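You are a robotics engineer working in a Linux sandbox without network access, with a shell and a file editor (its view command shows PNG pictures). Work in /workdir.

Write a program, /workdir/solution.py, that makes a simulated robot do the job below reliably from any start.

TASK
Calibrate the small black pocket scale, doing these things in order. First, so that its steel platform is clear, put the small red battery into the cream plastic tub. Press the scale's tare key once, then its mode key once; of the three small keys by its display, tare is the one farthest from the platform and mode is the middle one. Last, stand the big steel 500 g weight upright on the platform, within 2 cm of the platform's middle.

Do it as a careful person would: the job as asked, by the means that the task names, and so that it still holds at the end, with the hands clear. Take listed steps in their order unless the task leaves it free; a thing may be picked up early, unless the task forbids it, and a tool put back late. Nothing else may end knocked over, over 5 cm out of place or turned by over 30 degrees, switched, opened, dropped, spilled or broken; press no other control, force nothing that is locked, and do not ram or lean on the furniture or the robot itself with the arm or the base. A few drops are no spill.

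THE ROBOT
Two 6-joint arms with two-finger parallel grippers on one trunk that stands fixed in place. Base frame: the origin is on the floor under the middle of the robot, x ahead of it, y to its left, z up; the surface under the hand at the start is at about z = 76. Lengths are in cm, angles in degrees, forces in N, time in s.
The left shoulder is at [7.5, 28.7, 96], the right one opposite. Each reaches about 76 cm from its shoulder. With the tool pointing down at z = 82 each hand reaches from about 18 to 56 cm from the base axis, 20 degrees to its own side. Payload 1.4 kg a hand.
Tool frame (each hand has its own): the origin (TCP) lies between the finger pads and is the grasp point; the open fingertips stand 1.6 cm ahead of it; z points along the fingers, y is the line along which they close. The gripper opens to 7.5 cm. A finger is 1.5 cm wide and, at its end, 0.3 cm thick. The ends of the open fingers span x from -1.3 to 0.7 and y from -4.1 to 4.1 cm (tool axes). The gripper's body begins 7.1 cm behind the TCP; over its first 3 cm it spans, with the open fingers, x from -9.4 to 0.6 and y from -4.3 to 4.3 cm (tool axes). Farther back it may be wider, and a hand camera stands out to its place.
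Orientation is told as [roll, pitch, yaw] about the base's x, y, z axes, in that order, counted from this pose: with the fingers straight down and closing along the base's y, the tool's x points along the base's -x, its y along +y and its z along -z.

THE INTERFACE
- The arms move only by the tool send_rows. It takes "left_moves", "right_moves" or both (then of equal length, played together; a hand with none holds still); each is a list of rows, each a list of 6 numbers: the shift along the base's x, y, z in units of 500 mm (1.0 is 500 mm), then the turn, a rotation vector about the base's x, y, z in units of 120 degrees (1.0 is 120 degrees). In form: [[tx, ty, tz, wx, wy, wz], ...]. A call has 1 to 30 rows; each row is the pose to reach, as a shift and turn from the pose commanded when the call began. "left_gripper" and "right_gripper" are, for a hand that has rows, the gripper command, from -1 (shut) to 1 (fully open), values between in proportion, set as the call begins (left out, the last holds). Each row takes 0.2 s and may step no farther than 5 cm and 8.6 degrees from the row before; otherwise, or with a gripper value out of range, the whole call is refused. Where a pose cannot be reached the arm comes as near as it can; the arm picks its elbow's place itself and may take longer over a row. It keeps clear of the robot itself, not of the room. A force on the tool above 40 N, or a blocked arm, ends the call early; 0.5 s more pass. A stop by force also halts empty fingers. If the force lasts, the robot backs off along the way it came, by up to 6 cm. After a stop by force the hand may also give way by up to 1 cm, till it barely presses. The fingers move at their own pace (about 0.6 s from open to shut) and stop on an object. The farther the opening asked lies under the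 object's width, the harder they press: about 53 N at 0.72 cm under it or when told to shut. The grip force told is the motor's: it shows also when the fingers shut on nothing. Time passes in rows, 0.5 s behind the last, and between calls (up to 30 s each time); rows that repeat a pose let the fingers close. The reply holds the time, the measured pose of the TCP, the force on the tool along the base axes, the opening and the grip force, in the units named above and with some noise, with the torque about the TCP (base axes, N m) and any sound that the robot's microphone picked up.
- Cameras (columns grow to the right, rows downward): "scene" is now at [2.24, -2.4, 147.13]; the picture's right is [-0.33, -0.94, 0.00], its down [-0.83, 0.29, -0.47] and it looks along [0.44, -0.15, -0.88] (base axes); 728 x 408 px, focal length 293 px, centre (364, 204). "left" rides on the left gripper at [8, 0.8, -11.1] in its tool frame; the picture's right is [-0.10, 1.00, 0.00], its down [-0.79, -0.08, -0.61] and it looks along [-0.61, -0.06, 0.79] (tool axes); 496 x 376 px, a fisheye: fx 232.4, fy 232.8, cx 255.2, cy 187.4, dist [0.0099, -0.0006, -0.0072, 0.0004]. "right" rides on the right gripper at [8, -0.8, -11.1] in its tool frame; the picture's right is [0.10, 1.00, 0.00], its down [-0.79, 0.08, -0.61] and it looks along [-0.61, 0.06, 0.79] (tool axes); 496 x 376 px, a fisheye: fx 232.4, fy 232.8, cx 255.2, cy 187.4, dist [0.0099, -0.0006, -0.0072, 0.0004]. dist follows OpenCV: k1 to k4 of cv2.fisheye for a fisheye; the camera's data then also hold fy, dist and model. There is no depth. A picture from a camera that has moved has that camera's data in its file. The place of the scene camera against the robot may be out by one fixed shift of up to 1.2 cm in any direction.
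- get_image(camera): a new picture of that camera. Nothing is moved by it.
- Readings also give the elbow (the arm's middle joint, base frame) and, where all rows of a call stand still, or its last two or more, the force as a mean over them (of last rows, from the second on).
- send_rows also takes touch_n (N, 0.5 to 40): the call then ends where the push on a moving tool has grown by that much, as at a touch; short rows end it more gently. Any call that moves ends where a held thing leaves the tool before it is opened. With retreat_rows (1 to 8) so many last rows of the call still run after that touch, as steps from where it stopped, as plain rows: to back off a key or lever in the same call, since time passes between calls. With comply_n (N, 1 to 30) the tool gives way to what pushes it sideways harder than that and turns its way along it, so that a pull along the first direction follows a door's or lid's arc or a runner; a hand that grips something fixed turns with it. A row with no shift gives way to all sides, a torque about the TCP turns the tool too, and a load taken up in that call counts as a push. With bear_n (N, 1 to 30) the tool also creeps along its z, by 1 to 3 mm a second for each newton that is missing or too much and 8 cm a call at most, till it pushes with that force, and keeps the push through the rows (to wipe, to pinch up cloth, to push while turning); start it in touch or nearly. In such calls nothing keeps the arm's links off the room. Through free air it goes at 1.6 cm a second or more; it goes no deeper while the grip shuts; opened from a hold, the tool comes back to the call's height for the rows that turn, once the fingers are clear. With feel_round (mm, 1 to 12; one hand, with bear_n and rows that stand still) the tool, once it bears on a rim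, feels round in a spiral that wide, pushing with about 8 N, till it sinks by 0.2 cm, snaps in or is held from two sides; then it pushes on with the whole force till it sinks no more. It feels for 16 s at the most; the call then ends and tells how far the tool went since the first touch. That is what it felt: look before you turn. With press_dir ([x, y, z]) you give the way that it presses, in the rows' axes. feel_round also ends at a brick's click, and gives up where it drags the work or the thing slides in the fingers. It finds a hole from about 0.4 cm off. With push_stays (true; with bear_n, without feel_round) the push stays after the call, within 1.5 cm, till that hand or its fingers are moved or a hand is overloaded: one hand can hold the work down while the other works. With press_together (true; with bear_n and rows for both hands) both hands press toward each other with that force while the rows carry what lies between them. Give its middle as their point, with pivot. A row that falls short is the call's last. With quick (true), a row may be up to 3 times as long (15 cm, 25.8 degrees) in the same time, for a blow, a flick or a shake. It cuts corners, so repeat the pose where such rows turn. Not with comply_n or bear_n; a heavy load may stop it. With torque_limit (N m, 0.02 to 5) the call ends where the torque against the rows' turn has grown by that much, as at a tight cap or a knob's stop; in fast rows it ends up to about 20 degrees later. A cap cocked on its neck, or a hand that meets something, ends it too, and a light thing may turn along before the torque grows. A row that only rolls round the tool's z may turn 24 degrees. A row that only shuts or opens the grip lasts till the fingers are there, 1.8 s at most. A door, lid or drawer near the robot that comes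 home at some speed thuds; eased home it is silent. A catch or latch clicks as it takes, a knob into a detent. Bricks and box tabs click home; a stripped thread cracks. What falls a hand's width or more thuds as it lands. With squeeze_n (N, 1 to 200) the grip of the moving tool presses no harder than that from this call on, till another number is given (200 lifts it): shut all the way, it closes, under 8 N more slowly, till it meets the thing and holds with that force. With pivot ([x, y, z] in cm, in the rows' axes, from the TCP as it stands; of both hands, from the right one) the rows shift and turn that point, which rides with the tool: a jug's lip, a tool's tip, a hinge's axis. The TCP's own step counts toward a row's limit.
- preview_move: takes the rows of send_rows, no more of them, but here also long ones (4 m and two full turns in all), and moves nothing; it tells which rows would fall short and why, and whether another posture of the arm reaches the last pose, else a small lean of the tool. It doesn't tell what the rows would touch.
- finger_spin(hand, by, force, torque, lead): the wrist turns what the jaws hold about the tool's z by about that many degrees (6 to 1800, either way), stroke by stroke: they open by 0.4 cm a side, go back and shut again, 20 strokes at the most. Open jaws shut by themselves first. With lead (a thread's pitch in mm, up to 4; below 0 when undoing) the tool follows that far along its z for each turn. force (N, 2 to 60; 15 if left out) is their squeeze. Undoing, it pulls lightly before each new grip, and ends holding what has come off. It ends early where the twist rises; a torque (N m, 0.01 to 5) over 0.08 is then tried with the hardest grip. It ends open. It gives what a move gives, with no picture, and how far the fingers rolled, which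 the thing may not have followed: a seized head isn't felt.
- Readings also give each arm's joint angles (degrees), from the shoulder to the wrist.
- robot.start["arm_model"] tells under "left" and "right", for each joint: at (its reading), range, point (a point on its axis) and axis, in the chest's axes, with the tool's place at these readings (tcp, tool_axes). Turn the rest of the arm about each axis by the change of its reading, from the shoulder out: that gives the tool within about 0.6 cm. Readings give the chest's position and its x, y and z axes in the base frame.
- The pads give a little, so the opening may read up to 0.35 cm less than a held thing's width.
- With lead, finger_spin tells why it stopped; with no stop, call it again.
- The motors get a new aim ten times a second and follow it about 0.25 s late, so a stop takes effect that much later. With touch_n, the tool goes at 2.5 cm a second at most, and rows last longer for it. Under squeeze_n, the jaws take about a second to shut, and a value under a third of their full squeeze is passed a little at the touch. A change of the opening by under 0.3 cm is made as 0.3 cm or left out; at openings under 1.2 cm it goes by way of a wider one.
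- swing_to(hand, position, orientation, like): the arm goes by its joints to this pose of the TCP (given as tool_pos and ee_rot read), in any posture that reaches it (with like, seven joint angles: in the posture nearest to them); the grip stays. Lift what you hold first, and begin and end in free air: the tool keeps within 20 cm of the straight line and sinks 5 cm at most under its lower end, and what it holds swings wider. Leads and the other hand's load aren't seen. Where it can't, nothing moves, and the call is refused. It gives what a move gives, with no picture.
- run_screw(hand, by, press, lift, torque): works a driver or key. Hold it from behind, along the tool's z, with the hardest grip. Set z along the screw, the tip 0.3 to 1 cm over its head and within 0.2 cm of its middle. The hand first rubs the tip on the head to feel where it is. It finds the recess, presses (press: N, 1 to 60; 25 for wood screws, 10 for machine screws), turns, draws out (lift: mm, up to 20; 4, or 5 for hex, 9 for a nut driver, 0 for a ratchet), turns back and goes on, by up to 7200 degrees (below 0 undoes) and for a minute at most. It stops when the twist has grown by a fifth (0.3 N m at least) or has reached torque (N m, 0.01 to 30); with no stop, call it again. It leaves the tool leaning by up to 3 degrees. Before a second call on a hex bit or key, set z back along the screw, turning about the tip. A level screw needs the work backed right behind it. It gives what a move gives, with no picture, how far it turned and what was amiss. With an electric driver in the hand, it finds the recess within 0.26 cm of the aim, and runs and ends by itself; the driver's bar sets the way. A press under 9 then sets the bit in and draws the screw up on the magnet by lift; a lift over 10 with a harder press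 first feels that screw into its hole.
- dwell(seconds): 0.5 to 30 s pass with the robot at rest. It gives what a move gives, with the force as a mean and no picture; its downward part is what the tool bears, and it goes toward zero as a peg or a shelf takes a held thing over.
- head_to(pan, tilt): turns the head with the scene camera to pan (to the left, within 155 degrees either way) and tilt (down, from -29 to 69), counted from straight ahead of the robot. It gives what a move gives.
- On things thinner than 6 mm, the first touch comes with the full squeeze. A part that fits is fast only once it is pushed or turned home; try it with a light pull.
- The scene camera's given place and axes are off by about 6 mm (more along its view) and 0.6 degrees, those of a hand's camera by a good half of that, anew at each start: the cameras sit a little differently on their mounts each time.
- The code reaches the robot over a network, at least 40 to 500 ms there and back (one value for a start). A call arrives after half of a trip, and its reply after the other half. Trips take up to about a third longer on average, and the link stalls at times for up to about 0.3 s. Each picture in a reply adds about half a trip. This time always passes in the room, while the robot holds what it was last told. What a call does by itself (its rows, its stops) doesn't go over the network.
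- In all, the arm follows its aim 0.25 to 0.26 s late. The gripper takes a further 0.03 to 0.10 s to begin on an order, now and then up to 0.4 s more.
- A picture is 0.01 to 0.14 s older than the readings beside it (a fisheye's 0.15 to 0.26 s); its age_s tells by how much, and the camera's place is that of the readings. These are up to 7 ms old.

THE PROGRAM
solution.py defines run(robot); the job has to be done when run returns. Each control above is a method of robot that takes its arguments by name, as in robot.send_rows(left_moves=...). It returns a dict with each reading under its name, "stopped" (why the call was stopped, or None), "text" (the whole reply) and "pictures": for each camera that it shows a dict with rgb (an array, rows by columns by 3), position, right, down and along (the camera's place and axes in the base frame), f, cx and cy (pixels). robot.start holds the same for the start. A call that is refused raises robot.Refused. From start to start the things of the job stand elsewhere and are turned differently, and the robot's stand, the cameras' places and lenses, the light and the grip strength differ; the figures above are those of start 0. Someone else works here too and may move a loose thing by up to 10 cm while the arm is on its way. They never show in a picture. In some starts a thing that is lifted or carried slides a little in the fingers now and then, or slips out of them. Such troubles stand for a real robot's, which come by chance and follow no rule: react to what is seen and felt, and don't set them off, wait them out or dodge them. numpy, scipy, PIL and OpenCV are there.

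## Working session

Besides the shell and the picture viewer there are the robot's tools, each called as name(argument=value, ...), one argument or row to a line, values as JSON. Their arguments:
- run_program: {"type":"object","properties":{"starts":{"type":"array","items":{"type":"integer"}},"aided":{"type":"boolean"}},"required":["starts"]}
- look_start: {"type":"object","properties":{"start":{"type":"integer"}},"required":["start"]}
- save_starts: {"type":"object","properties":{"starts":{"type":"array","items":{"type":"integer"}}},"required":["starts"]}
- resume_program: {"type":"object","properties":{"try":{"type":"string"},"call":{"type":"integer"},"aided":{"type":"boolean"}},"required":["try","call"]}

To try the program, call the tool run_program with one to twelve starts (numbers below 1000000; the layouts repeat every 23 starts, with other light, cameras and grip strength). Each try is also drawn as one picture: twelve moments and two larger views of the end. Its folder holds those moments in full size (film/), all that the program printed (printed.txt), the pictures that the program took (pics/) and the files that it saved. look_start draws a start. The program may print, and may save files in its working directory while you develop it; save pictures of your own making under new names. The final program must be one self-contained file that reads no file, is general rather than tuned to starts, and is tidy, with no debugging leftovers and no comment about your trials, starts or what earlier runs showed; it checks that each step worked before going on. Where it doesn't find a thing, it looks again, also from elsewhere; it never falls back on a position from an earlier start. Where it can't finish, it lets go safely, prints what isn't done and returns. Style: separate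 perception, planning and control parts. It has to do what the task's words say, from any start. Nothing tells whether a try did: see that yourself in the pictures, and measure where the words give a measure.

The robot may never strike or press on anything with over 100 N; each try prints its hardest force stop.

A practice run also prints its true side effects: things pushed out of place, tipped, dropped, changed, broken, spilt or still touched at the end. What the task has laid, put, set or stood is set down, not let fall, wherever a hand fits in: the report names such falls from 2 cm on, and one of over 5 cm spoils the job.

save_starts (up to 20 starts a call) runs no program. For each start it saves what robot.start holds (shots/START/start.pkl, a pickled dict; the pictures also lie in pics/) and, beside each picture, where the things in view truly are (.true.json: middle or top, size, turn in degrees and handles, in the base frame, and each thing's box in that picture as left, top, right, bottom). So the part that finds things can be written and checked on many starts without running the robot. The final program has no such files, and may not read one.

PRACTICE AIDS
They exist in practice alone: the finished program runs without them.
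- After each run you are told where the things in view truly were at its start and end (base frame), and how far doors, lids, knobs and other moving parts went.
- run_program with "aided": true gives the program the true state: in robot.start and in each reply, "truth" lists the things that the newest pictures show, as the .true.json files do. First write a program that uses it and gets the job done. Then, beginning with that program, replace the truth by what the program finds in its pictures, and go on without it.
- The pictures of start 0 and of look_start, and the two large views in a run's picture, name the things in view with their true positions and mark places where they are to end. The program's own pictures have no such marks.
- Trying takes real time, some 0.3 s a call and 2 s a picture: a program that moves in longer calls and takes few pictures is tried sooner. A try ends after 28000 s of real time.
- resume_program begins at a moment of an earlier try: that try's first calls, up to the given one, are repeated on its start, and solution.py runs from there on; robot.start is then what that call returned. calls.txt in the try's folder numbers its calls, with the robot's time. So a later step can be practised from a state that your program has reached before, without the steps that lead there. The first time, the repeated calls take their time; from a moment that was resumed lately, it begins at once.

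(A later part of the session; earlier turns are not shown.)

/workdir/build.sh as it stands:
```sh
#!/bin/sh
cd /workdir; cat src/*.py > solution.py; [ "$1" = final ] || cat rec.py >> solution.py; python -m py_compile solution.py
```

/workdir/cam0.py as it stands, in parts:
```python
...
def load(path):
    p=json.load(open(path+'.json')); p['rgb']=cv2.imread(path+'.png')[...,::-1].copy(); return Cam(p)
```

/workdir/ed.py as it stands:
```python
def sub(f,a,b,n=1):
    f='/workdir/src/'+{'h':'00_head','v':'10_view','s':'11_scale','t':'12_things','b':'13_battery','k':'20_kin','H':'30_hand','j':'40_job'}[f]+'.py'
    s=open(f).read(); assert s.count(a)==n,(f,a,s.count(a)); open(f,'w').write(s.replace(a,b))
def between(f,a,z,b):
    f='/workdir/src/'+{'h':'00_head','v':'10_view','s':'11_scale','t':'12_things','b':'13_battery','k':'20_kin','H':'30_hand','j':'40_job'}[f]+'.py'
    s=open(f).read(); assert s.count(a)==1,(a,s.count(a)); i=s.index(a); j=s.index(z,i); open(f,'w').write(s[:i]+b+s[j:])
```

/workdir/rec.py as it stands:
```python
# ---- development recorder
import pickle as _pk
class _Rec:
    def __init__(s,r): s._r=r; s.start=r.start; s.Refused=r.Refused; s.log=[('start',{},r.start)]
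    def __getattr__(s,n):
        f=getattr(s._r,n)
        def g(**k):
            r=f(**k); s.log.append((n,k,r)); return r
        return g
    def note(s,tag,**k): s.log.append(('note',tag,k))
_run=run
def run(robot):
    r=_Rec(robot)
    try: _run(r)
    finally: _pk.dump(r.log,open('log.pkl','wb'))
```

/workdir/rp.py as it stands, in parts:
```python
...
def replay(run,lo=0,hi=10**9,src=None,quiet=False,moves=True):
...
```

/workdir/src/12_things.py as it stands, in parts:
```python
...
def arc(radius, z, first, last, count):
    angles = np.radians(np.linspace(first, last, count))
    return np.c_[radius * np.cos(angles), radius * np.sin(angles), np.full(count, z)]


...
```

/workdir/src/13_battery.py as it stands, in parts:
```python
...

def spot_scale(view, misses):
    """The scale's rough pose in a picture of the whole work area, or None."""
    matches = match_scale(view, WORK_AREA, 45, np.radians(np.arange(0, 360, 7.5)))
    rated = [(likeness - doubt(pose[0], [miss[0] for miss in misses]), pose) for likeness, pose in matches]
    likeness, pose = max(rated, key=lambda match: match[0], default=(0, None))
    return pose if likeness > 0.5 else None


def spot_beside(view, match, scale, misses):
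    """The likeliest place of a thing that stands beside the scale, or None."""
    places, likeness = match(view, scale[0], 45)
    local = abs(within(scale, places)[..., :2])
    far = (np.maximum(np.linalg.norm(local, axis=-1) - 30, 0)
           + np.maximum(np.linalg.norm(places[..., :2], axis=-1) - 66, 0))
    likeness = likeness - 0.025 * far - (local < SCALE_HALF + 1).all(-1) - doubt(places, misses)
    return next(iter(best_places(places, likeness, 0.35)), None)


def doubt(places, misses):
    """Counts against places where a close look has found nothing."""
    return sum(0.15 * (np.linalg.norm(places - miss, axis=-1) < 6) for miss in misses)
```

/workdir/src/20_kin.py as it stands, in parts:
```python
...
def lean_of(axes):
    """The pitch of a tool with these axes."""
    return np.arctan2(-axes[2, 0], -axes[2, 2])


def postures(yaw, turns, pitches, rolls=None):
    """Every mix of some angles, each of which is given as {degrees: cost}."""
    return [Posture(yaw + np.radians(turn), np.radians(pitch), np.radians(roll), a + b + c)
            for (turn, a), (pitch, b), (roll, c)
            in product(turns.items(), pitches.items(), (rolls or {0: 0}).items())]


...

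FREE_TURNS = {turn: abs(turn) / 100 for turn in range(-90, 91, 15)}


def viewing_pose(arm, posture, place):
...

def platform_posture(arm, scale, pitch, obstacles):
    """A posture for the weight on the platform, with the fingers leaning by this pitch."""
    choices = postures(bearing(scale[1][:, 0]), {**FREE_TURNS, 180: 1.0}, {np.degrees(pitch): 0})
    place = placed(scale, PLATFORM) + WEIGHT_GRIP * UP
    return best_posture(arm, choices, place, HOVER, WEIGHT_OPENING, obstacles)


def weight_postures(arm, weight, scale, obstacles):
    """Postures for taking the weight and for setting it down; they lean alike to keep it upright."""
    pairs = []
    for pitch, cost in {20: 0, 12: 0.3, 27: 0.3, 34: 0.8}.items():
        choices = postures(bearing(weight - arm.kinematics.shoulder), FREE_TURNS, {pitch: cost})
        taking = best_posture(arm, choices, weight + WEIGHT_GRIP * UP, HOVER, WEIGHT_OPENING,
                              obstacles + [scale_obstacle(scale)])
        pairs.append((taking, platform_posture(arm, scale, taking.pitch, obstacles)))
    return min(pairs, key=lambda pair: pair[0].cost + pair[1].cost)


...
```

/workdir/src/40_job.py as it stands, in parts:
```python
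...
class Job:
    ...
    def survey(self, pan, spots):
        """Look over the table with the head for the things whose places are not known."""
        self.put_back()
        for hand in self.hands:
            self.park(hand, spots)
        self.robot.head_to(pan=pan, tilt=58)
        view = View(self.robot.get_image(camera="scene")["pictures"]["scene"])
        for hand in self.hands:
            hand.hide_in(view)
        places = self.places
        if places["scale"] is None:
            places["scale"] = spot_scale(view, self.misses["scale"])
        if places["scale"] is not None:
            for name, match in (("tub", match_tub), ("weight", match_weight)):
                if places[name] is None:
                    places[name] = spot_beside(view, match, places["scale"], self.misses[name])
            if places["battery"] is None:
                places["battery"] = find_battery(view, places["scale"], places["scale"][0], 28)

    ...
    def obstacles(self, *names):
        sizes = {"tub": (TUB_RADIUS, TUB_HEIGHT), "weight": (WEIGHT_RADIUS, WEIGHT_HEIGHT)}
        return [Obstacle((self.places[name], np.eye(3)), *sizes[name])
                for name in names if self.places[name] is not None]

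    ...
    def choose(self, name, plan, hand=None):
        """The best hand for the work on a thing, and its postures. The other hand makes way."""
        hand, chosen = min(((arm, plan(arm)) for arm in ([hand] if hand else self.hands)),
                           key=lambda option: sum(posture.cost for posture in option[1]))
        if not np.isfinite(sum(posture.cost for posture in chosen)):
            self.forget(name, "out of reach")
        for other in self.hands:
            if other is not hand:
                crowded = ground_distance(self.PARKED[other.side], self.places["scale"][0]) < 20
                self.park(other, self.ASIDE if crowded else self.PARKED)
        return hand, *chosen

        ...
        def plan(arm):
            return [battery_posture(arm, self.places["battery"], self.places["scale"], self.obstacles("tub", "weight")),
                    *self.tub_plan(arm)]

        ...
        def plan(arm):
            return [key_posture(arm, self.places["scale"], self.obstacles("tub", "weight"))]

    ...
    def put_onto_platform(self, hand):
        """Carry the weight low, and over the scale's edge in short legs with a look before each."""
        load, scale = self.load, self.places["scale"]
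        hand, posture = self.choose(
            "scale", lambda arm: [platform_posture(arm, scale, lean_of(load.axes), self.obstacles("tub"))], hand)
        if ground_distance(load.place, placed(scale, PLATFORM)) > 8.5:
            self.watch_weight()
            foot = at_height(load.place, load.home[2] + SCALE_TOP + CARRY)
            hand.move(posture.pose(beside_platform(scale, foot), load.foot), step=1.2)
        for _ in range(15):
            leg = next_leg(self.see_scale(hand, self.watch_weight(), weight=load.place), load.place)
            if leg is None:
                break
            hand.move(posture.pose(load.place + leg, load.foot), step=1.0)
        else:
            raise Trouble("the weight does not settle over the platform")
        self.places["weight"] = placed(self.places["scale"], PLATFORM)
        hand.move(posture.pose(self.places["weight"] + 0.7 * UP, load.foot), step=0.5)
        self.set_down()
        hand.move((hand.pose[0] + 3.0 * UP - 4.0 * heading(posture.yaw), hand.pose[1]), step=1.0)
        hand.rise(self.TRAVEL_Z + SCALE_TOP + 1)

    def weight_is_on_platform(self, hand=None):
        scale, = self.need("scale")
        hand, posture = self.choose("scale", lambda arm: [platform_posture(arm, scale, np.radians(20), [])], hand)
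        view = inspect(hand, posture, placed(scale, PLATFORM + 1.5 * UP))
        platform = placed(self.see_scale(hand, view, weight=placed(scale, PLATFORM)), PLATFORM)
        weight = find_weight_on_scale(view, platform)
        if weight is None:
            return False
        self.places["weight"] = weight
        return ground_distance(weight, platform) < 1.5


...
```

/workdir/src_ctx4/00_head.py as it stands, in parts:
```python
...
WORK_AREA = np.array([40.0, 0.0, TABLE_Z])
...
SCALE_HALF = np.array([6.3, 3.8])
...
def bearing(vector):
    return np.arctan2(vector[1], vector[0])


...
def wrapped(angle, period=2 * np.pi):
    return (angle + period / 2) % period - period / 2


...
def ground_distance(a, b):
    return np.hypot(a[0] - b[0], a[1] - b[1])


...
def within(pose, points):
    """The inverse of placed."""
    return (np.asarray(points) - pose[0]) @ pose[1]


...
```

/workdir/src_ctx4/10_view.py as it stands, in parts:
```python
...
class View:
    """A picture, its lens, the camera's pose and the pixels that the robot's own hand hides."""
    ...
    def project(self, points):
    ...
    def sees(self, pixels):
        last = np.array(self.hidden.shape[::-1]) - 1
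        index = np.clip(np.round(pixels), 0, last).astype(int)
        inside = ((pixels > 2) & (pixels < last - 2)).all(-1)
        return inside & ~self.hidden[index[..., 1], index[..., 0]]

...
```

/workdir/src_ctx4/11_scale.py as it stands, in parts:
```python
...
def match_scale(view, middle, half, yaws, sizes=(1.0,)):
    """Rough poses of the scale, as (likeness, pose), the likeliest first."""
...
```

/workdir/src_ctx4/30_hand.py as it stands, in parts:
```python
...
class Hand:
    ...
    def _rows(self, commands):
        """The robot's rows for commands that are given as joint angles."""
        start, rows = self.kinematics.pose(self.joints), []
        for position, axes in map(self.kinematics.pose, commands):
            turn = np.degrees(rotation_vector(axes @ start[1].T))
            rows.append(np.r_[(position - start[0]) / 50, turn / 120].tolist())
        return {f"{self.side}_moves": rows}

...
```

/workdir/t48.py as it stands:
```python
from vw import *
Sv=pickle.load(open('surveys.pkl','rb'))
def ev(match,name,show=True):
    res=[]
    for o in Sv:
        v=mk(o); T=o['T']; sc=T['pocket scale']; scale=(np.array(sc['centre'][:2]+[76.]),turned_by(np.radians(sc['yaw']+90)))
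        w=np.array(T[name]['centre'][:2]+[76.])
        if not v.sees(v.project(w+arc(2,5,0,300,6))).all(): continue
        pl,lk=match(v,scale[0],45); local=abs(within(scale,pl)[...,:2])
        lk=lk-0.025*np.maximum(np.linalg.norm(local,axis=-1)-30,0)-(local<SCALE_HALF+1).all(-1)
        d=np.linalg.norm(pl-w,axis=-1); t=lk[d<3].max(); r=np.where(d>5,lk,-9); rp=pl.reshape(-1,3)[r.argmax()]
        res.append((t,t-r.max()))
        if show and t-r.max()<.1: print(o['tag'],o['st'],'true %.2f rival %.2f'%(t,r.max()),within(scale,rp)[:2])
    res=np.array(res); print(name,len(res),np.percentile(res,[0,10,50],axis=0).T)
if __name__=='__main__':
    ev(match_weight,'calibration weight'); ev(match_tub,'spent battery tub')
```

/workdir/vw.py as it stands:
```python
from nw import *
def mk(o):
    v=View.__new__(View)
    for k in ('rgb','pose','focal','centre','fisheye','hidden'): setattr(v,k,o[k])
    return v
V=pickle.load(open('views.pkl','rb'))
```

```bash
cd /workdir; python rp.py 018_start20 0 90 2>&1 | cut -c1-130 | grep -v "^[0-9]*    tub" | head -120; python - <<'E'
import pickle
L=pickle.load(open('/workdir/runs/018_start20/log.pkl','rb'))
for i,(n,k,r) in enumerate(L):
    if n=='send_rows' and 'out of reach' in r['text']: print(i,[l for l in r['text'].split('\n') if 'reach' in l],r['left_joint angles'])
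E
```

```text
1 l move [25.45 32.03 99.18] err [-0.    0.03 -0.16]
2 r move [ 25.29 -31.92  99.37] err [-0.17  0.08  0.03]
4    battery [37.83 -2.56 78.6 ] -4 -0.1
6   grip 7.5 7.5
7 l move [35.82 -3.74 87.22] err [0.03 0.14 0.12]
8    scale (n2 s0.95 v1.00) [38.26 -2.51 75.86] tilt 6.2 edge-tare [0.95 1.2  9.12]
8    battery [40.87 -2.95 78.6 ] -3 -1.0
10 l move [40.15 -2.99 85.19] err [ 0.03 -0.08 -0.16]
11   grip 2.6 2.6
12    scale (n1 s0.91 v0.93) [41.97 -4.32 75.98] tilt 0.2 edge-tare [2.76 3.23 7.16]
12    battery [40.99 -2.77 78.6 ] -4 -1.0
13 l move [40.1  -2.65 82.05] err [-0.06  0.06  0.2 ]
14    scale (n1 s0.92 v0.85) [42.02 -4.28 75.89] tilt 0.1 edge-tare [2.67 3.64 4.2 ]
14    battery [41.02 -2.81 78.6 ] -4 -1.8
15 l move [40.13 -2.75 79.45] err [-0.04 -0.01 -0.1 ]
16    scale (n1 s0.91 v0.81) [42.02 -4.31 75.91] tilt 0.2 edge-tare [2.75 3.61 1.56]
16    battery [41.09 -2.91 78.6 ] -3 -2.3
17 l move [40.24 -2.9  78.62] err [ 0.01 -0.03 -0.03]
18 l move [40.29 -2.95 78.29] err [ 0.05 -0.05  0.12]
19 l move [40.3  -3.   78.07] err [ 0.   -0.04  0.23]
20 l move [40.37 -2.94 78.05] err [0.07 0.06 0.43]
21   grip 0.0 0.91
22   bear -0.1 [40.3  -2.63 78.04]
23 l move [40.31 -2.71 84.1 ] err [ 0.01 -0.07 -0.9 ]
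24 l move [40.36 -2.65 84.85] err [ 0.06  0.06 -0.15]
26 l move [31.99  6.72 87.43] err [ 0.21 -0.2   0.43]
28 l move [33.74  7.13 85.31] err [-0.24  0.01 -0.19]
30 l move [33.84  7.23 83.03] err [-0.28  0.12 -0.2 ]
32 l move [34.43  7.05 77.5 ] err [ 0.28 -0.01  0.05]
33   grip 1.9 1.92
34 l move [34.19  7.01 83.59] err [ 0.05 -0.06  0.13]
36 l move [34.23  7.01 93.4 ] err [ 0.09 -0.06 -0.05]
38 l move [25.37 32.02 99.07] err [-0.07  0.02 -0.27]
39 r move [39.15 -4.42 85.07] err [ 0.2  -0.06  0.07]
40    scale (n2 s0.91 v1.00) [38.59 -3.11 76.78] tilt 4.4 edge-tare [5.58 1.32 6.25]
43   grip 0.0 0.0
44    scale (n1 s0.92 v1.00) [37.11 -5.3  76.02] tilt 0.0 edge-tare [5.58 1.31 6.22]
45 r move [32.17 -7.31 80.86] err [-0.24 -0.23 -0.24]
46    scale (n1 s0.97 v0.88) [37.18 -5.67 76.05] tilt 0.5 edge-tare [-0.25  0.2   2.79]
47 r move [32.11 -7.45 79.12] err [-0.16  0.04  0.02]
48    scale (n1 s0.94 v0.80) [36.9  -5.63 75.97] tilt 0.4 edge-tare [-0.04  0.05  1.06]
49    scale (n1 s0.95 v0.80) [36.99 -5.77 76.  ] tilt 0.0 edge-tare [-0.04  0.05  1.06]
50   nudge [0.41 0.36 0.  ] by_shoulder 
51    scale (n1 s0.97 v0.85) [37.04 -5.79 76.  ] tilt 0.2 edge-tare [0.32 0.42 1.16]
52   nudge [-0.3  -0.34 -0.88] 
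53    scale (n1 s0.96 v0.75) [36.98 -5.86 76.  ] tilt 0.3 edge-tare [0.12 0.04 0.23]
54   !! None click
54   tap 0.2296182742621173 6.5
55 r move [32.83 -7.05 85.01] err [-0.03  0.01  0.01]
58 r move [ 25.54 -31.9   99.39] err [0.08 0.1  0.05]
59   grip 7.5 7.5
60 l move [33.93 -5.55 85.21] err [-0.04  0.04  0.21]
61    scale (n2 s0.99 v1.00) [41.77 -4.16 76.19] tilt 0.9 edge-tare [-3.25  0.83  6.99]
62   grip 0.0 0.0
63    scale (n1 s0.99 v0.97) [41.78 -4.69 75.99] tilt 0.1 edge-tare [-3.25  0.8   6.99]
64 l move [37.85 -6.64 81.11] err [-0.01 -0.01  0.01]
65    scale (n1 s0.98 v0.91) [41.85 -4.61 75.97] tilt 0.1 edge-tare [ 0.52 -0.    3.07]
66 l move [37.85 -6.74 79.07] err [-0.09 -0.04 -0.03]
67    scale (n1 s0.96 v0.84) [41.76 -4.73 75.96] tilt 0.2 edge-tare [0.63 0.06 1.04]
68    scale (n1 s0.96 v0.84) [41.84 -4.8  75.99] tilt 0.1 edge-tare [0.62 0.05 1.04]
69   nudge [ 0.25 -0.36  0.  ] by_shoulder 
70    scale (n1 s0.97 v0.86) [41.88 -4.75 76.01] tilt 0.1 edge-tare [ 0.93 -0.42  1.23]
71   nudge [-0.2   0.27 -0.95] 
72    scale (n1 s0.94 v0.75) [41.72 -4.77 75.96] tilt 0.2 edge-tare [ 0.7  -0.01 -0.08]
73   !! None click
73   tap 0 6.5
74 l move [38.34 -7.18 84.84] err [ 0.1  -0.12 -0.16]
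77 >> Trouble: the left arm stopped short: out of reach.
80   grip 7.5 7.5
81 r move [ 41.89 -16.22  87.86] err [-0.1  -0.24 -0.14]
82    weight_on_table (n2 s0.86 v1.00) [ 41.41 -15.16  75.86] rel [ -0.48   0.96 -11.99]
85   grip 6.6 6.59
86    weight_on_table (n1 s0.84 v1.00) [ 41.42 -15.13  75.82] rel [ -0.5    0.98 -12.06]
87 r move [ 40.99 -15.23  86.43] err [0.08 0.1  0.01]
88    weight_on_table (n1 s0.89 v1.00) [ 41.71 -15.14  75.79] rel [  0.71  -0.02 -10.67]
89 r move [ 40.99 -15.41  83.34] err [-0.22 -0.06  0.15]
90    weight_on_table (n1 s0.93 v1.00) [ 41.7  -15.09  75.77] rel [ 0.67  0.23 -7.57]
115 >> The job is done.
views [8, 12, 14, 16, 27, 29, 31, 37, 40, 44, 46, 48, 49, 51, 53, 61, 63, 65, 67, 68, 70, 72, 82, 86, 88, 90, 95, 97, 99, 101, 103
77 ['left hand out of reach, approached as far as the arm can: row 22 (row 22: joint 4 at its end (1 is at the shoulder); short by 0.7 cm and 1.0 degrees)'] [-2.5, -6.5, 0.0, 104.2, 87.5, 88.4, -2.1]
```

```bash
cd /workdir; cat > t52.py <<'E'
import subprocess,re,os,sys,numpy as np
rows=[];ns=[]
for run in sorted(os.listdir('runs')):
    if not any(run.startswith(p) for p in sys.argv[1:]): continue
    L=subprocess.run(['python','rp.py',run],capture_output=True,text=True).stdout.split('\n'); n=0; last=None; out=[]; pend=None
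    for l in L:
        m=re.search(r'edge-tare \[(.*)\]',l)
        if m:
            cur=np.array(m.group(1).split(),float)
            if pend is not None: ns.append((pend,cur[2]-last[2])); pend=None
            last=cur
        m=re.search(r'nudge \[(.*)\] *$',l)
        if m and last is not None and last[2]<1.6 and abs(last[0])<1.5: pend=float(m.group(1).split()[2])
        if ' tap ' in l: out.append('(%.2f %.2f %.2f F%s)'%(last[0]-(.65 if last[0]>.45 else 0),last[1],last[2],l.split()[-1]))
    print(run,*out)
ns=np.array([x for x in ns if x[0]<-.1]); print(np.round(ns[np.argsort(ns[:,0])].T,2).tolist())
E
python t52.py 017 018
```

```text
017_start11 (0.03 0.10 0.30 F6.5) (0.07 0.13 0.35 F6.5)
017_start12 (0.08 0.10 0.14 F6.5) (0.06 0.06 0.27 F6.5)
017_start13 (0.02 0.06 0.21 F6.5) (0.08 0.03 0.25 F6.5)
017_start15 (0.11 -0.01 0.35 F6.5) (0.04 -0.04 0.38 F6.5)
017_start19 (0.03 0.05 0.16 F6.5) (-0.02 -0.02 0.18 F6.5)
017_start4 (0.07 0.15 0.31 F6.5) (0.15 0.30 0.23 F6.5)
018_start14 (0.03 0.06 0.14 F6.5) (0.00 0.07 0.22 F6.5)
018_start16 (0.07 -0.06 0.20 F6.5) (0.09 0.03 0.23 F6.5)
018_start17 (0.05 0.18 0.17 F6.5) (0.08 0.01 0.18 F6.5)
018_start18 (-0.00 0.14 0.17 F6.5) (0.03 -0.04 0.11 F6.5)
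018_start19 (0.05 -0.04 0.18 F6.5) (0.15 0.02 0.33 F6.5)
018_start20 (0.12 0.04 0.23 F6.5) (0.05 -0.01 -0.08 F6.5)
[[-1.19, -1.18, -1.15, -1.15, -1.11, -1.11, -1.09, -1.03, -0.99, -0.96, -0.96, -0.95, -0.95, -0.91, -0.89, -0.89, -0.88, -0.88, -0.87, -0.81, -0.79, -0.79, -0.78, -0.72, -0.68, -0.57, -0.3, -0.29, -0.28, -0.23, -0.18, -0.14, -0.14, -0.13, -0.13, -0.13], [-1.22, -1.29, -1.29, -1.01, -1.25, -1.32, -1.13, -0.9, -1.04, -0.93, -1.07, -0.96, -1.31, -1.08, -0.76, -0.9, -0.93, -0.75, -0.73, -0.9, -0.84, -0.72, -0.68, -0.15, -0.66, -0.69, -0.21, -0.11, -0.05, -0.33, -0.28, -0.21, -0.23, -0.36, 0.01, -0.06]]
```

```bash
cd /workdir; python - <<'E'
from ed import *
sub('k','''def platform_posture(arm, scale, pitch, obstacles):
    """A posture for the weight on the platform, with the fingers leaning by this pitch."""
    choices = postures(bearing(scale[1][:, 0]), {**FREE_TURNS, 180: 1.0}, {np.degrees(pitch): 0})
''','''def platform_posture(arm, scale, obstacles, pitch=None):
    """A posture for the weight on the platform; a weight in the hand tells how the fingers lean."""
    pitches = WEIGHT_PITCHES if pitch is None else {np.degrees(pitch): 0}
    choices = postures(bearing(scale[1][:, 0]), {**FREE_TURNS, 180: 1.0}, pitches)
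''')
sub('k','''FREE_TURNS = {turn: abs(turn) / 100 for turn in range(-90, 91, 15)}
''','''FREE_TURNS = {turn: abs(turn) / 100 for turn in range(-90, 91, 15)}
WEIGHT_PITCHES = {20: 0, 12: 0.3, 27: 0.3, 34: 0.8, 41: 2.0}
''')
sub('k','for pitch, cost in {20: 0, 12: 0.3, 27: 0.3, 34: 0.8}.items():','for pitch, cost in WEIGHT_PITCHES.items():')
sub('k','platform_posture(arm, scale, taking.pitch, obstacles)','platform_posture(arm, scale, obstacles, taking.pitch)')
sub('j','platform_posture(arm, scale, lean_of(load.axes), self.obstacles("tub"))','platform_posture(arm, scale, self.obstacles("tub"), lean_of(load.axes))')
sub('j','platform_posture(arm, scale, np.radians(20), [])','platform_posture(arm, scale, [])')
sub('H','''        start, rows = self.kinematics.pose(self.joints), []
        for position, axes in map(self.kinematics.pose, commands):''','''        start, rows = self.kinematics.pose(self.joints), []
        low, high = self.kinematics.limits
        for position, axes in map(self.kinematics.pose, np.clip(commands, low + 0.02, high - 0.02)):''')
between('j','        hand, chosen = min(((arm','        if not np.isfinite','''        def cost(option):
            arm, chosen = option
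            at_hand = ground_distance(arm.pose[0], self.places["scale"][0]) < 9
            return sum(posture.cost for posture in chosen) - 0.5 * at_hand

        hand, chosen = min(((arm, plan(arm)) for arm in ([hand] if hand else self.hands)), key=cost)
''')
between('b','def spot_scale','def doubt','''def spot_scale(view, misses):
    """The scale's rough pose in a picture of the whole work area, or None."""
    matches = match_scale(view, WORK_AREA, 45, np.radians(np.arange(0, 360, 7.5)))
    rated = [(likeness - doubt(pose[0], [miss[0] for miss in misses]), pose)
             for likeness, pose in matches if likeness > 0.45]
    return max(rated, key=lambda match: match[0], default=(0, None))[1]


def spot_beside(view, match, scale, misses):
    """The likeliest place of a thing that stands beside the scale, or None."""
    places, likeness = match(view, scale[0], 45)
    local = abs(within(scale, places)[..., :2])
    far = (np.maximum(np.linalg.norm(local, axis=-1) - 30, 0)
           + np.maximum(np.linalg.norm(places[..., :2], axis=-1) - 66, 0))
    likeness = likeness - 0.025 * far - (local < SCALE_HALF + 1).all(-1)
    rated = np.where(likeness > 0.35, likeness - doubt(places, misses), -np.inf)
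    return places[np.unravel_index(rated.argmax(), rated.shape)] if likeness.max() > 0.35 else None


''')
E
cat > t53.py <<'E'
from t48 import *
G=replay('018_start19',quiet=True); L=G['R'].log
for i,(n,k,r) in enumerate(L):
    if n=='get_image' and k['camera']=='scene' and i<125:
        v=View(r['pictures']['scene']); m=match_scale(v,WORK_AREA,45,np.radians(np.arange(0,360,7.5)))
        far=[x for x in m if ground_distance(x[1][0],[53.5,0])>5]
        print(i,round(m[0][0],2),m[0][1][0],round(np.degrees(bearing(m[0][1][1][:,0]))),'rival',far and (round(far[0][0],2),far[0][1][0]))
res=[]
for o in Sv:
    v=mk(o); sc=o['T']['pocket scale']; m=match_scale(v,WORK_AREA,45,np.radians(np.arange(0,360,7.5))); yaw=np.radians(sc['yaw']+90)
    if v.sees(v.project(np.array(sc['centre'])+arc(5,1,0,330,12))).mean()<.9: continue
    ok=lambda x: ground_distance(x[1][0],sc['centre'])<4 and abs(wrapped(bearing(x[1][1][:,0])-yaw))<.3
    near=lambda x: ground_distance(x[1][0],sc['centre'])<4
    res.append([max([x[0] for x in m if ok(x)],default=0),max([x[0] for x in m if near(x) and not ok(x)],default=0),max([x[0] for x in m if not near(x)],default=0)])
print(len(res)); print(np.percentile(res,[0,10,50,90,100],axis=0).T)
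E
python t53.py
```

```text
4 0.82 [54.21  0.21 76.  ] 0 rival (np.float32(0.27), array([ 15.93, -28.64,  76.  ]))
107 0.76 [54.21  0.21 76.  ] 0 rival (np.float32(0.27), array([ 15.64, -28.36,  76.  ]))
110 0.78 [54.79 -0.07 76.  ] 0 rival (np.float32(0.38), array([ 70.21, -14.07,  76.  ]))
114 0.78 [53.64  0.21 76.  ] 0 rival (np.float32(0.41), array([70.79, 13.93, 76.  ]))
117 0.76 [54.21  0.21 76.  ] 0 rival (np.float32(0.27), array([ 15.64, -28.36,  76.  ]))
120 0.78 [54.79 -0.07 76.  ] 0 rival (np.float32(0.38), array([ 70.79, -14.64,  76.  ]))
124 0.77 [53.64  0.21 76.  ] 0 rival (np.float32(0.41), array([69.93, 14.5 , 76.  ]))
50
[[0.62 0.7  0.81 0.9  0.93]
 [0.56 0.62 0.71 0.81 0.9 ]
 [0.   0.27 0.37 0.44 0.46]]
```

```bash
cd /workdir; python - <<'E'
from ed import *
sub('b','if likeness > 0.45]','if likeness > 0.5]')
E
./build.sh
```

```text
(no output)
```

run_program(
  starts=[42,44,45,46,47,48,49,51],
  aided=true,
)

```text
start 42: the program ran to its end; ended at 168 s after 96 calls; force stops 0; side effects: none; picture: runs/019_start42/film.png
truly, at the start (base frame, cm): battery middle [55.6, 1.0, 78.6], turned 167.0 degrees; spent battery tub middle [46.5, 16.3, 79.0], turned -147.0 degrees; calibration weight middle [52.3, -16.0, 79.3], turned -49.0 degrees; pocket scale platform top [54.9, 0.0, 78.1], turned -90.0 degrees; pocket scale middle [53.5, 0.0, 77.1], turned -90.0 degrees
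truly, at the end (base frame, cm): battery middle [46.2, 16.3, 76.9], turned 167.0 degrees; spent battery tub middle [46.5, 16.3, 79.0], turned -147.0 degrees; calibration weight middle [54.5, 0.0, 81.4], turned -68.0 degrees; pocket scale platform top [54.9, 0.0, 78.1], turned -90.0 degrees
truly, parts that move: tester slider slides from 0 (shut) to 20 (open) mm: 0 at the start, 0 to 0 on the way, 0 at the end; left work table drawer slides from 0 (shut) to 661 (open) mm: 0 at the start, 0 to 0 on the way, 0 at the end; right work table drawer slides from 0 (shut) to 661 (open) mm: 0 at the start, 0 to 0 on the way, 0 at the end; tare key slides from 0 (shut) to 1 (open) mm: -0 at the start, -0 to -0 on the way, -0 at the end; mode key slides from 0 (shut) to 1 (open) mm: -0 at the start, -0 to -0 on the way, -0 at the end; power key slides from 0 (shut) to 1 (open) mm: -0 at the start, -0 to -0 on the way, -0 at the end; case hook turns from 0 (shut) to 70 (open) degrees: 0 at the start, 0 to 0 on the way, 0 at the end
The job is done.

start 44: the program ran to its end; ended at 177 s after 103 calls; force stops 0; side effects: none; picture: runs/019_start44/film.png
truly, at the start (base frame, cm): battery middle [37.7, 0.3, 78.6], turned 155.0 degrees; spent battery tub middle [33.2, 11.8, 79.0], turned -37.0 degrees; calibration weight middle [40.6, -20.0, 79.3], turned -10.0 degrees; pocket scale platform top [39.9, 0.0, 78.1], turned -90.0 degrees; pocket scale middle [38.5, 0.0, 77.1], turned -90.0 degrees; tester slider middle [49.4, -33.7, 77.7], slid to 0.0 (shut 0.0, open 2.0); weighing dish middle [50.5, 27.5, 77.1], turned -90.0 degrees; battery tester middle [51.6, -37.0, 77.0], turned -90.0 degrees
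truly, at the end (base frame, cm): battery middle [33.0, 12.5, 76.9], turned 149.0 degrees; spent battery tub middle [33.2, 12.1, 79.0], turned -36.0 degrees; calibration weight middle [39.6, 0.0, 81.4], turned -43.0 degrees; pocket scale platform top [39.9, 0.0, 78.1], turned -90.0 degrees; tester slider middle [49.4, -33.7, 77.7], slid to 0.0 (shut 0.0, open 2.0); battery tester middle [51.6, -37.0, 77.0], turned -90.0 degrees; weighing dish middle [50.5, 27.5, 77.1], turned -90.0 degrees; teaspoon middle [55.0, 47.0, 76.7], turned -82.0 degrees; wash bowl middle [35.0, -65.5, 78.8], turned -90.0 degrees; pocket scale middle [38.5, 0.0, 77.1], turned -90.0 degrees; small weighing dish middle [60.0, 27.5, 76.8], turned -90.0 degrees; battery tray middle [58.0, -50.0, 76.6], turned -90.0 degrees; lid middle [65.0, 39.0, 84.2], turned -82.0 degrees
truly, parts that move: tester slider slides from 0 (shut) to 20 (open) mm: 0 at the start, 0 to 0 on the way, 0 at the end; tare key slides from 0 (shut) to 1 (open) mm: -0 at the start, -0 to -0 on the way, -0 at the end; mode key slides from 0 (shut) to 1 (open) mm: -0 at the start, -0 to -0 on the way, -0 at the end; power key slides from 0 (shut) to 1 (open) mm: -0 at the start, -0 to -0 on the way, -0 at the end; case hook turns from 0 (shut) to 70 (open) degrees: 0 at the start, 0 to 0 on the way, 0 at the end; tester needle turns from -44 (shut) to 46 (open) degrees: -44 at the start, -44 to -44 on the way, -44 at the end; weight case lid turns from 0 (shut) to 92 (open) degrees: -0 at the start, -0 to -0 on the way, -0 at the end
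The job is done.

start 45: the program ran to its end; ended at 174 s after 124 calls; force stops 0; side effects: none; picture: runs/019_start45/film.png
truly, at the start (base frame, cm): battery middle [36.7, 0.0, 78.6], turned 141.0 degrees; spent battery tub middle [36.9, 13.2, 79.0], turned 95.0 degrees; calibration weight middle [37.6, -19.1, 79.3], turned -140.0 degrees; pocket scale platform top [39.9, 0.0, 78.1], turned -90.0 degrees; pocket scale middle [38.5, 0.0, 77.1], turned -90.0 degrees; tester slider middle [49.4, -33.7, 77.7], slid to 0.0 (shut 0.0, open 2.0); battery tester middle [51.6, -37.0, 77.0], turned -90.0 degrees; weighing dish middle [50.5, 27.5, 77.1], turned -90.0 degrees; woven mat middle [63.0, -2.0, 76.1], its own corners [[46.5, 21.0, 76.1], [46.5, -25.0, 76.1], [79.5, -25.0, 76.1], [79.5, 21.0, 76.1]], 100% lying open
truly, at the end (base frame, cm): battery middle [37.1, 13.3, 76.9], turned 147.0 degrees; spent battery tub middle [36.9, 13.2, 79.0], turned 95.0 degrees; calibration weight middle [39.4, 0.0, 81.4], turned -162.0 degrees; pocket scale platform top [39.9, 0.0, 78.1], turned -90.0 degrees; tester slider middle [49.4, -33.7, 77.7], slid to 0.0 (shut 0.0, open 2.0); weighing dish middle [50.5, 27.5, 77.1], turned -90.0 degrees; battery tester middle [51.6, -37.0, 77.0], turned -90.0 degrees; teaspoon middle [55.0, 47.0, 76.7], turned -82.0 degrees; pocket scale middle [38.5, 0.0, 77.1], turned -90.0 degrees; wash bowl middle [35.0, -65.5, 78.8], turned -90.0 degrees; small weighing dish middle [60.0, 27.5, 76.8], turned -90.0 degrees; lid middle [65.0, 39.0, 84.2], turned -82.0 degrees; battery tray middle [58.0, -50.0, 76.6], turned -90.0 degrees; lentil jar middle [65.0, 39.0, 80.3], turned -82.0 degrees
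truly, parts that move: tester slider slides from 0 (shut) to 20 (open) mm: 0 at the start, 0 to 0 on the way, 0 at the end; tare key slides from 0 (shut) to 1 (open) mm: -0 at the start, -0 to -0 on the way, -0 at the end; mode key slides from 0 (shut) to 1 (open) mm: -0 at the start, -0 to -0 on the way, -0 at the end; power key slides from 0 (shut) to 1 (open) mm: -0 at the start, -0 to -0 on the way, -0 at the end; case hook turns from 0 (shut) to 70 (open) degrees: 0 at the start, 0 to 0 on the way, 0 at the end; weight case lid turns from 0 (shut) to 92 (open) degrees: -0 at the start, -0 to -0 on the way, -0 at the end
The job is done.

start 46: the program ran to its end; ended at 207 s after 159 calls; force stops 0; side effects: none; picture: runs/019_start46/film.png
truly, at the start (base frame, cm): battery middle [39.0, -6.7, 78.6], turned 94.0 degrees; spent battery tub middle [40.8, 20.5, 79.0], turned -56.0 degrees; calibration weight middle [28.6, -17.4, 79.3], turned -105.0 degrees; pocket scale platform top [39.9, -5.0, 78.1], turned -90.0 degrees; pocket scale middle [38.5, -5.0, 77.1], turned -90.0 degrees; weighing dish middle [50.5, 22.5, 77.1], turned -90.0 degrees; tester slider middle [49.4, -38.7, 77.7], slid to 0.0 (shut 0.0, open 2.0); battery tester middle [51.6, -42.0, 77.0], turned -90.0 degrees; woven mat middle [63.0, -7.0, 76.1], its own corners [[46.5, 16.0, 76.1], [46.5, -30.0, 76.1], [79.5, -30.0, 76.1], [79.5, 16.0, 76.1]], 100% lying open; small weighing dish middle [60.0, 22.5, 76.8], turned -90.0 degrees
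truly, at the end (base frame, cm): battery middle [40.7, 20.6, 76.9], turned 165.0 degrees; spent battery tub middle [40.8, 20.5, 79.0], turned -56.0 degrees; tare key middle [33.6, -7.0, 77.9], slid to -0.0 (shut 0.0, open 0.1); mode key middle [34.3, -7.0, 77.9], slid to -0.0 (shut 0.0, open 0.1); calibration weight middle [39.6, -4.9, 81.4], turned -129.0 degrees; pocket scale platform top [39.9, -5.0, 78.1], turned -90.0 degrees; tester slider middle [49.4, -38.7, 77.7], slid to 0.0 (shut 0.0, open 2.0); power key middle [34.9, -7.0, 77.9], slid to -0.0 (shut 0.0, open 0.1); weighing dish middle [50.5, 22.5, 77.1], turned -90.0 degrees; battery tester middle [51.6, -42.0, 77.0], turned -90.0 degrees; pocket scale middle [38.5, -5.0, 77.1], turned -90.0 degrees; teaspoon middle [55.0, 42.0, 76.7], turned -82.0 degrees; lid middle [65.0, 34.0, 84.2], turned -82.0 degrees; small weighing dish middle [60.0, 22.5, 76.8], turned -90.0 degrees
truly, parts that move: tester slider slides from 0 (shut) to 20 (open) mm: 0 at the start, 0 to 0 on the way, 0 at the end; tare key slides from 0 (shut) to 1 (open) mm: -0 at the start, -0 to -0 on the way, -0 at the end; mode key slides from 0 (shut) to 1 (open) mm: -0 at the start, -0 to -0 on the way, -0 at the end; power key slides from 0 (shut) to 1 (open) mm: -0 at the start, -0 to -0 on the way, -0 at the end; right work table drawer slides from 0 (shut) to 661 (open) mm: 0 at the start, 0 to 0 on the way, 0 at the end
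The job is done.

start 47: the program ran to its end; ended at 156 s after 105 calls; force stops 0; side effects: none; picture: runs/019_start47/film.png
truly, at the start (base frame, cm): battery middle [47.7, 2.0, 78.6], turned -158.0 degrees; spent battery tub middle [38.2, 10.9, 79.0], turned -72.0 degrees; calibration weight middle [44.0, -13.4, 79.3], turned -164.0 degrees; pocket scale platform top [44.9, 0.0, 78.1], turned -90.0 degrees; pocket scale middle [43.5, 0.0, 77.1], turned -90.0 degrees; weighing dish middle [55.5, 27.5, 77.1], turned -90.0 degrees; tester slider middle [54.4, -33.7, 77.7], slid to 0.0 (shut 0.0, open 2.0); battery tester middle [56.6, -37.0, 77.0], turned -90.0 degrees; small weighing dish middle [65.0, 27.5, 76.8], turned -90.0 degrees
truly, at the end (base frame, cm): battery middle [38.3, 11.0, 76.9], turned 154.0 degrees; spent battery tub middle [38.2, 10.9, 79.0], turned -72.0 degrees; calibration weight middle [44.6, 0.3, 81.4], turned 172.0 degrees; pocket scale platform top [44.9, 0.0, 78.1], turned -90.0 degrees; tester slider middle [54.4, -33.7, 77.7], slid to 0.0 (shut 0.0, open 2.0); weighing dish middle [55.5, 27.5, 77.1], turned -90.0 degrees; battery tester middle [56.6, -37.0, 77.0], turned -90.0 degrees; wash bowl middle [40.0, -65.5, 78.8], turned -90.0 degrees; pocket scale middle [43.5, 0.0, 77.1], turned -90.0 degrees; teaspoon middle [60.0, 47.0, 76.7], turned -82.0 degrees
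truly, parts that move: tester slider slides from 0 (shut) to 20 (open) mm: 0 at the start, 0 to 0 on the way, 0 at the end; left work table drawer slides from 0 (shut) to 661 (open) mm: 0 at the start, 0 to 0 on the way, 0 at the end; right work table drawer slides from 0 (shut) to 661 (open) mm: 0 at the start, 0 to 0 on the way, 0 at the end; tare key slides from 0 (shut) to 1 (open) mm: -0 at the start, -0 to -0 on the way, -0 at the end; mode key slides from 0 (shut) to 1 (open) mm: -0 at the start, -0 to -0 on the way, -0 at the end; power key slides from 0 (shut) to 1 (open) mm: -0 at the start, -0 to -0 on the way, -0 at the end; case hook turns from 0 (shut) to 70 (open) degrees: 0 at the start, 0 to 0 on the way, 0 at the end
The job is done.

start 48: the program ran to its end; ended at 169 s after 107 calls; force stops 0; side effects: none; picture: runs/019_start48/film.png
truly, at the start (base frame, cm): battery middle [47.0, 1.7, 78.6], turned 131.0 degrees; spent battery tub middle [46.9, 19.2, 79.0], turned 87.0 degrees; calibration weight middle [44.2, -9.1, 79.3], turned 40.0 degrees; pocket scale platform top [49.9, 0.0, 78.1], turned -90.0 degrees; pocket scale middle [48.5, 0.0, 77.1], turned -90.0 degrees; weighing dish middle [60.5, 27.5, 77.1], turned -90.0 degrees; tester slider middle [59.4, -33.7, 77.7], slid to 0.0 (shut 0.0, open 2.0)
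truly, at the end (base frame, cm): battery middle [46.4, 19.5, 76.9], turned 165.0 degrees; spent battery tub middle [46.9, 19.2, 79.0], turned 87.0 degrees; tare key middle [43.6, -2.0, 77.9], slid to -0.0 (shut 0.0, open 0.1); mode key middle [44.3, -2.0, 77.9], slid to -0.0 (shut 0.0, open 0.1); calibration weight middle [50.0, 0.0, 81.4], turned 9.0 degrees; pocket scale platform top [49.9, 0.0, 78.1], turned -90.0 degrees; tester slider middle [59.4, -33.7, 77.7], slid to 0.0 (shut 0.0, open 2.0); weighing dish middle [60.5, 27.5, 77.1], turned -90.0 degrees; power key middle [44.9, -2.0, 77.9], slid to -0.0 (shut 0.0, open 0.1); battery tester middle [61.6, -37.0, 77.0], turned -90.0 degrees; wash bowl middle [45.0, -65.5, 78.8], turned -90.0 degrees; pocket scale middle [48.5, 0.0, 77.1], turned -90.0 degrees
truly, parts that move: tester slider slides from 0 (shut) to 20 (open) mm: 0 at the start, 0 to 0 on the way, 0 at the end; left work table drawer slides from 0 (shut) to 661 (open) mm: 0 at the start, 0 to 0 on the way, 0 at the end; tare key slides from 0 (shut) to 1 (open) mm: -0 at the start, -0 to -0 on the way, -0 at the end; mode key slides from 0 (shut) to 1 (open) mm: -0 at the start, -0 to -0 on the way, -0 at the end; power key slides from 0 (shut) to 1 (open) mm: -0 at the start, -0 to -0 on the way, -0 at the end; right work table drawer slides from 0 (shut) to 661 (open) mm: 0 at the start, 0 to 0 on the way, 0 at the end; tester needle turns from -44 (shut) to 46 (open) degrees: -44 at the start, -44 to -44 on the way, -44 at the end
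The job is done.

start 49: the program ran to its end; ended at 344 s after 180 calls; force stops 0; side effects: weight tipped; picture: runs/019_start49/film.png
truly, at the start (base frame, cm): battery middle [48.0, 1.9, 78.6], turned 162.0 degrees; spent battery tub middle [40.6, 9.6, 79.0], turned 20.0 degrees; calibration weight middle [43.9, -25.7, 79.3], turned -67.0 degrees; pocket scale platform top [49.9, 0.0, 78.1], turned -90.0 degrees; pocket scale middle [48.5, 0.0, 77.1], turned -90.0 degrees; weighing dish middle [60.5, 27.5, 77.1], turned -90.0 degrees; tester slider middle [59.4, -33.7, 77.7], slid to 0.0 (shut 0.0, open 2.0)
truly, at the end (base frame, cm): spent battery tub middle [40.6, 9.6, 79.0], turned 20.0 degrees; calibration weight middle [40.1, -20.4, 77.9], turned -100.0 degrees; pocket scale platform top [49.9, -0.2, 78.1], turned -89.0 degrees; tester slider middle [59.4, -33.7, 77.7], slid to 0.0 (shut 0.0, open 2.0); weighing dish middle [60.5, 27.5, 77.1], turned -90.0 degrees; power key middle [44.9, -2.2, 78.0], slid to -0.0 (shut 0.0, open 0.1); battery tester middle [61.6, -37.0, 77.0], turned -90.0 degrees
truly, parts that move: tester slider slides from 0 (shut) to 20 (open) mm: 0 at the start, 0 to 0 on the way, 0 at the end; left work table drawer slides from 0 (shut) to 661 (open) mm: 0 at the start, 0 to 0 on the way, 0 at the end; right work table drawer slides from 0 (shut) to 661 (open) mm: 0 at the start, 0 to 0 on the way, 0 at the end; tare key slides from 0 (shut) to 1 (open) mm: -0 at the start, -0 to -0 on the way, -0 at the end; mode key slides from 0 (shut) to 1 (open) mm: -0 at the start, -0 to -0 on the way, -0 at the end; power key slides from 0 (shut) to 1 (open) mm: -0 at the start, -0 to -0 on the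 way, -0 at the end; case hook turns from 0 (shut) to 70 (open) degrees: 0 at the start, 0 to 0 on the way, 0 at the end; weight case lid turns from 0 (shut) to 92 (open) degrees: -0 at the start, -0 to -0 on the way, -0 at the end
Trouble: the right arm stopped short: stopped in row 9 (right hand): the held thing left the tool; the commanded pose is now the measured one.
Trouble: the weight is not where it was last seen.
Trouble: the weight is not where it was last seen.
Trouble: the weight is not where it was last seen.
Trouble: the weight is not where it was last seen.
Trouble: the weight is not where it was last seen.
Trouble: the weight is not where it was last seen.
Trouble: the weight is not where it was last seen.
Not done: standing the weight on the platform.

start 51: the program ran to its end; ended at 240 s after 149 calls; force stops 0; side effects: none; picture: runs/019_start51/film.png
truly, at the start (base frame, cm): battery middle [42.3, 5.1, 78.6], turned 146.0 degrees; spent battery tub middle [46.7, 34.0, 79.0], turned 95.0 degrees; calibration weight middle [33.1, -12.8, 79.3], turned 61.0 degrees; pocket scale platform top [44.9, 5.0, 78.1], turned -90.0 degrees; pocket scale middle [43.5, 5.0, 77.1], turned -90.0 degrees; tester slider middle [54.4, -28.7, 77.7], slid to 0.0 (shut 0.0, open 2.0)
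truly, at the end (base frame, cm): spent battery tub middle [46.5, 34.3, 79.0], turned 93.0 degrees; tare key middle [38.6, 3.0, 77.9], slid to -0.0 (shut 0.0, open 0.1); mode key middle [39.3, 3.0, 77.9], slid to -0.0 (shut 0.0, open 0.1); calibration weight middle [45.0, 5.0, 81.4], turned 104.0 degrees; pocket scale platform top [44.9, 5.0, 78.1], turned -90.0 degrees; tester slider middle [54.4, -28.7, 77.7], slid to 0.0 (shut 0.0, open 2.0); wash bowl middle [40.0, -60.5, 78.8], turned -90.0 degrees; weighing dish middle [55.5, 32.5, 77.1], turned -90.0 degrees; battery tester middle [56.6, -32.0, 77.0], turned -90.0 degrees; power key middle [39.9, 3.0, 77.9], slid to -0.0 (shut 0.0, open 0.1); pocket scale middle [43.5, 5.0, 77.1], turned -90.0 degrees
truly, parts that move: tester slider slides from 0 (shut) to 20 (open) mm: 0 at the start, 0 to 0 on the way, 0 at the end; left work table drawer slides from 0 (shut) to 661 (open) mm: 0 at the start, 0 to 0 on the way, 0 at the end; tare key slides from 0 (shut) to 1 (open) mm: -0 at the start, -0 to -0 on the way, -0 at the end; mode key slides from 0 (shut) to 1 (open) mm: -0 at the start, -0 to -0 on the way, -0 at the end; power key slides from 0 (shut) to 1 (open) mm: -0 at the start, -0 to -0 on the way, -0 at the end; right work table drawer slides from 0 (shut) to 661 (open) mm: 0 at the start, 0 to 0 on the way, 0 at the end; case hook turns from 0 (shut) to 70 (open) degrees: 0 at the start, 0 to 0 on the way, 0 at the end
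Trouble: the right arm stopped short: stopped in row 7 (right hand): the held thing left the tool; the commanded pose is now the measured one.
The job is done.
```

```bash
cd /workdir; python rp.py 019_start49 70 125 2>&1 | grep -v nudge | cut -c1-150 | head -48; python - <<'E'
import pickle
L=pickle.load(open('/workdir/runs/019_start49/log.pkl','rb'))
for i,(n,k,r) in enumerate(L):
    if 84<i<104:
        w=[(t['centre'],t.get('tilt')) for t in r.get('truth',[]) if t['name']=='calibration weight']
        print(i,n,r.get('time'),r.get('right_width'),r.get('right_grip_force'),r.get('heard'),w,len(k.get('right_moves',[])))
E
```

```text
70 r move [ 41.56 -26.02  88.34] err [0.16 0.09 0.34]
71    weight_on_table (n2 s0.89 v1.00) [ 42.63 -26.94  75.56] rel [  1.08  -0.95 -12.8 ]
75   grip 6.6 6.58
76    weight_on_table (n1 s0.91 v1.00) [ 42.69 -26.96  75.42] rel [  1.24  -1.07 -12.95]
77 r move [ 41.94 -27.12  85.89] err [-0.19 -0.11 -0.13]
78    weight_on_table (n26 s0.68 v1.00) [ 43.01 -26.8   75.49] rel [  1.04   0.25 -10.39]
79 r move [ 42.5  -26.97  82.87] err [ 0.04 -0.12 -0.02]
80    weight_on_table (n1 s0.98 v1.00) [ 43.24 -26.63  75.49] rel [ 0.72  0.31 -7.43]
81 r move [ 42.67 -26.62  77.03] err [-0.03  0.05 -0.06]
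82   grip 0.0 3.75
83   bear -4.9 [ 42.57 -26.64  77.08]
84 r move [ 42.21 -26.63  80.53] err [-0.33  0.01 -0.44]
85    slide -0.10 (n1 s0.92 v0.95)
86   !! stopped in row 9 (right hand): the held thing left the tool; the commanded pose is now the measured one None
86 >> Trouble: the right arm stopped short: stopped in row 9 (right hand): the held thing left the tool; the commanded pose is now the measured one.
88   grip 6.6 6.6
89 r move [ 46.55 -18.54  84.89] err [-0.15  0.04 -0.11]
90 r move [46.97 -1.64 88.79] err [0.19 0.15 0.19]
91    scale (n1 s0.99 v0.87) [48.16 -1.93 76.3 ] tilt 1.9 edge-tare [ 3.52  1.7  10.49]
91    weight_on_scale (n19 s0.38 v1.00) None rel None
93   grip 7.5 7.5
94 r move [ 44.21 -19.52  87.96] err [-0.24 -0.15 -0.04]
95    weight_on_table (n66 s0.43 v1.00) None rel None
95 >> Trouble: the weight is not where it was last seen.
96 r move [46.65 -1.37 88.78] err [0.09 0.   0.18]
97    scale (n1 s0.97 v0.85) [47.85 -0.83 75.98] tilt 1.0 edge-tare [ 3.21  1.3  10.74]
97    weight_on_scale (n19 s0.50 v1.00) None rel None
98 r move [ 25.39 -32.02  99.23] err [-0.08 -0.02 -0.1 ]
109   grip 7.5 7.5
110 r move [ 35.66 -20.96  87.76] err [ 0.04 -0.14 -0.24]
111    weight_on_table (n66 s0.64 v0.50) None rel None
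111 >> Trouble: the weight is not where it was last seen.
112 r move [47.03 -1.36 88.79] err [0.11 0.17 0.19]
113    scale (n1 s0.99 v0.85) [48.46 -0.95 75.98] tilt 0.2 edge-tare [ 3.23  1.3  10.75]
113    weight_on_scale (n19 s0.46 v1.00) None rel None
114 r move [ 17.6  -14.31  99.46] err [ 0.12 -0.31  0.12]
117 r move [ 25.37 -31.88  99.1 ] err [-0.07  0.13 -0.24]
118   grip 7.5 7.5
119 l move [55.42 25.93 88.  ] err [-0.12  0.    0.  ]
120    weight_on_table (n80 s0.55 v1.00) None rel None
120 >> Trouble: the weight is not where it was last seen.
121 l move [25.45 32.03 99.39] err [-0.02  0.03  0.06]
122 r move [46.93 -1.32 88.79] err [-0.04  0.09  0.19]
123    scale (n1 s0.99 v0.85) [48.57 -0.88 76.01] tilt 0.2 edge-tare [ 3.05  1.29 10.73]
123    weight_on_scale (n19 s0.38 v1.00) None rel None
124 l move [17.51 13.86 99.25] err [ 0.07 -0.14 -0.1 ]
125 r move [ 25.26 -32.08  99.32] err [-0.19 -0.07 -0.02]
139 >> Trouble: the weight is not where it was last seen.
85 get_image None None None None [([43.4, -25.7, 82.8], 1)] 0
86 send_rows 144.4 0.0 39.9 None [([40.1, -20.4, 77.9], 90)] 19
87 send_rows 146.0 0.0 40.3 None [([40.1, -20.4, 77.9], 90)] 5
88 send_rows 148.1 6.6 0.1 None [([40.1, -20.4, 77.9], 90)] 5
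89 send_rows 149.9 6.6 0.1 None [([40.1, -20.4, 77.9], 90)] 6
90 send_rows 153.8 6.6 0.1 None [([40.1, -20.4, 77.9], 90)] 14
91 get_image None None None None [([40.1, -20.4, 77.9], 90)] 0
92 preview_move None None None None [([40.1, -20.4, 77.9], 90)] 1
93 send_rows 158.7 7.5 0.0 None [([40.1, -20.4, 77.9], 90)] 5
94 send_rows 162.5 7.5 0.0 None [([40.1, -20.4, 77.9], 90)] 14
95 get_image None None None None [([40.1, -20.4, 77.9], 90)] 0
96 send_rows 168.3 7.5 0.0 None [([40.1, -20.4, 77.9], 90)] 13
97 get_image None None None None [([40.1, -20.4, 77.9], 90)] 0
98 send_rows 174.2 7.5 0.1 None [([40.1, -20.4, 77.9], 90)] 23
99 head_to 175.3 7.5 0.1 None [([40.1, -20.4, 77.9], 90)] 0
100 get_image None None None None [([40.1, -20.4, 77.9], 90)] 0
101 preview_move None None None None [([40.1, -20.4, 77.9], 90)] 1
102 preview_move None None None None [([40.1, -20.4, 77.9], 90)] 1
103 preview_move None None None None [([40.1, -20.4, 77.9], 90)] 1
```

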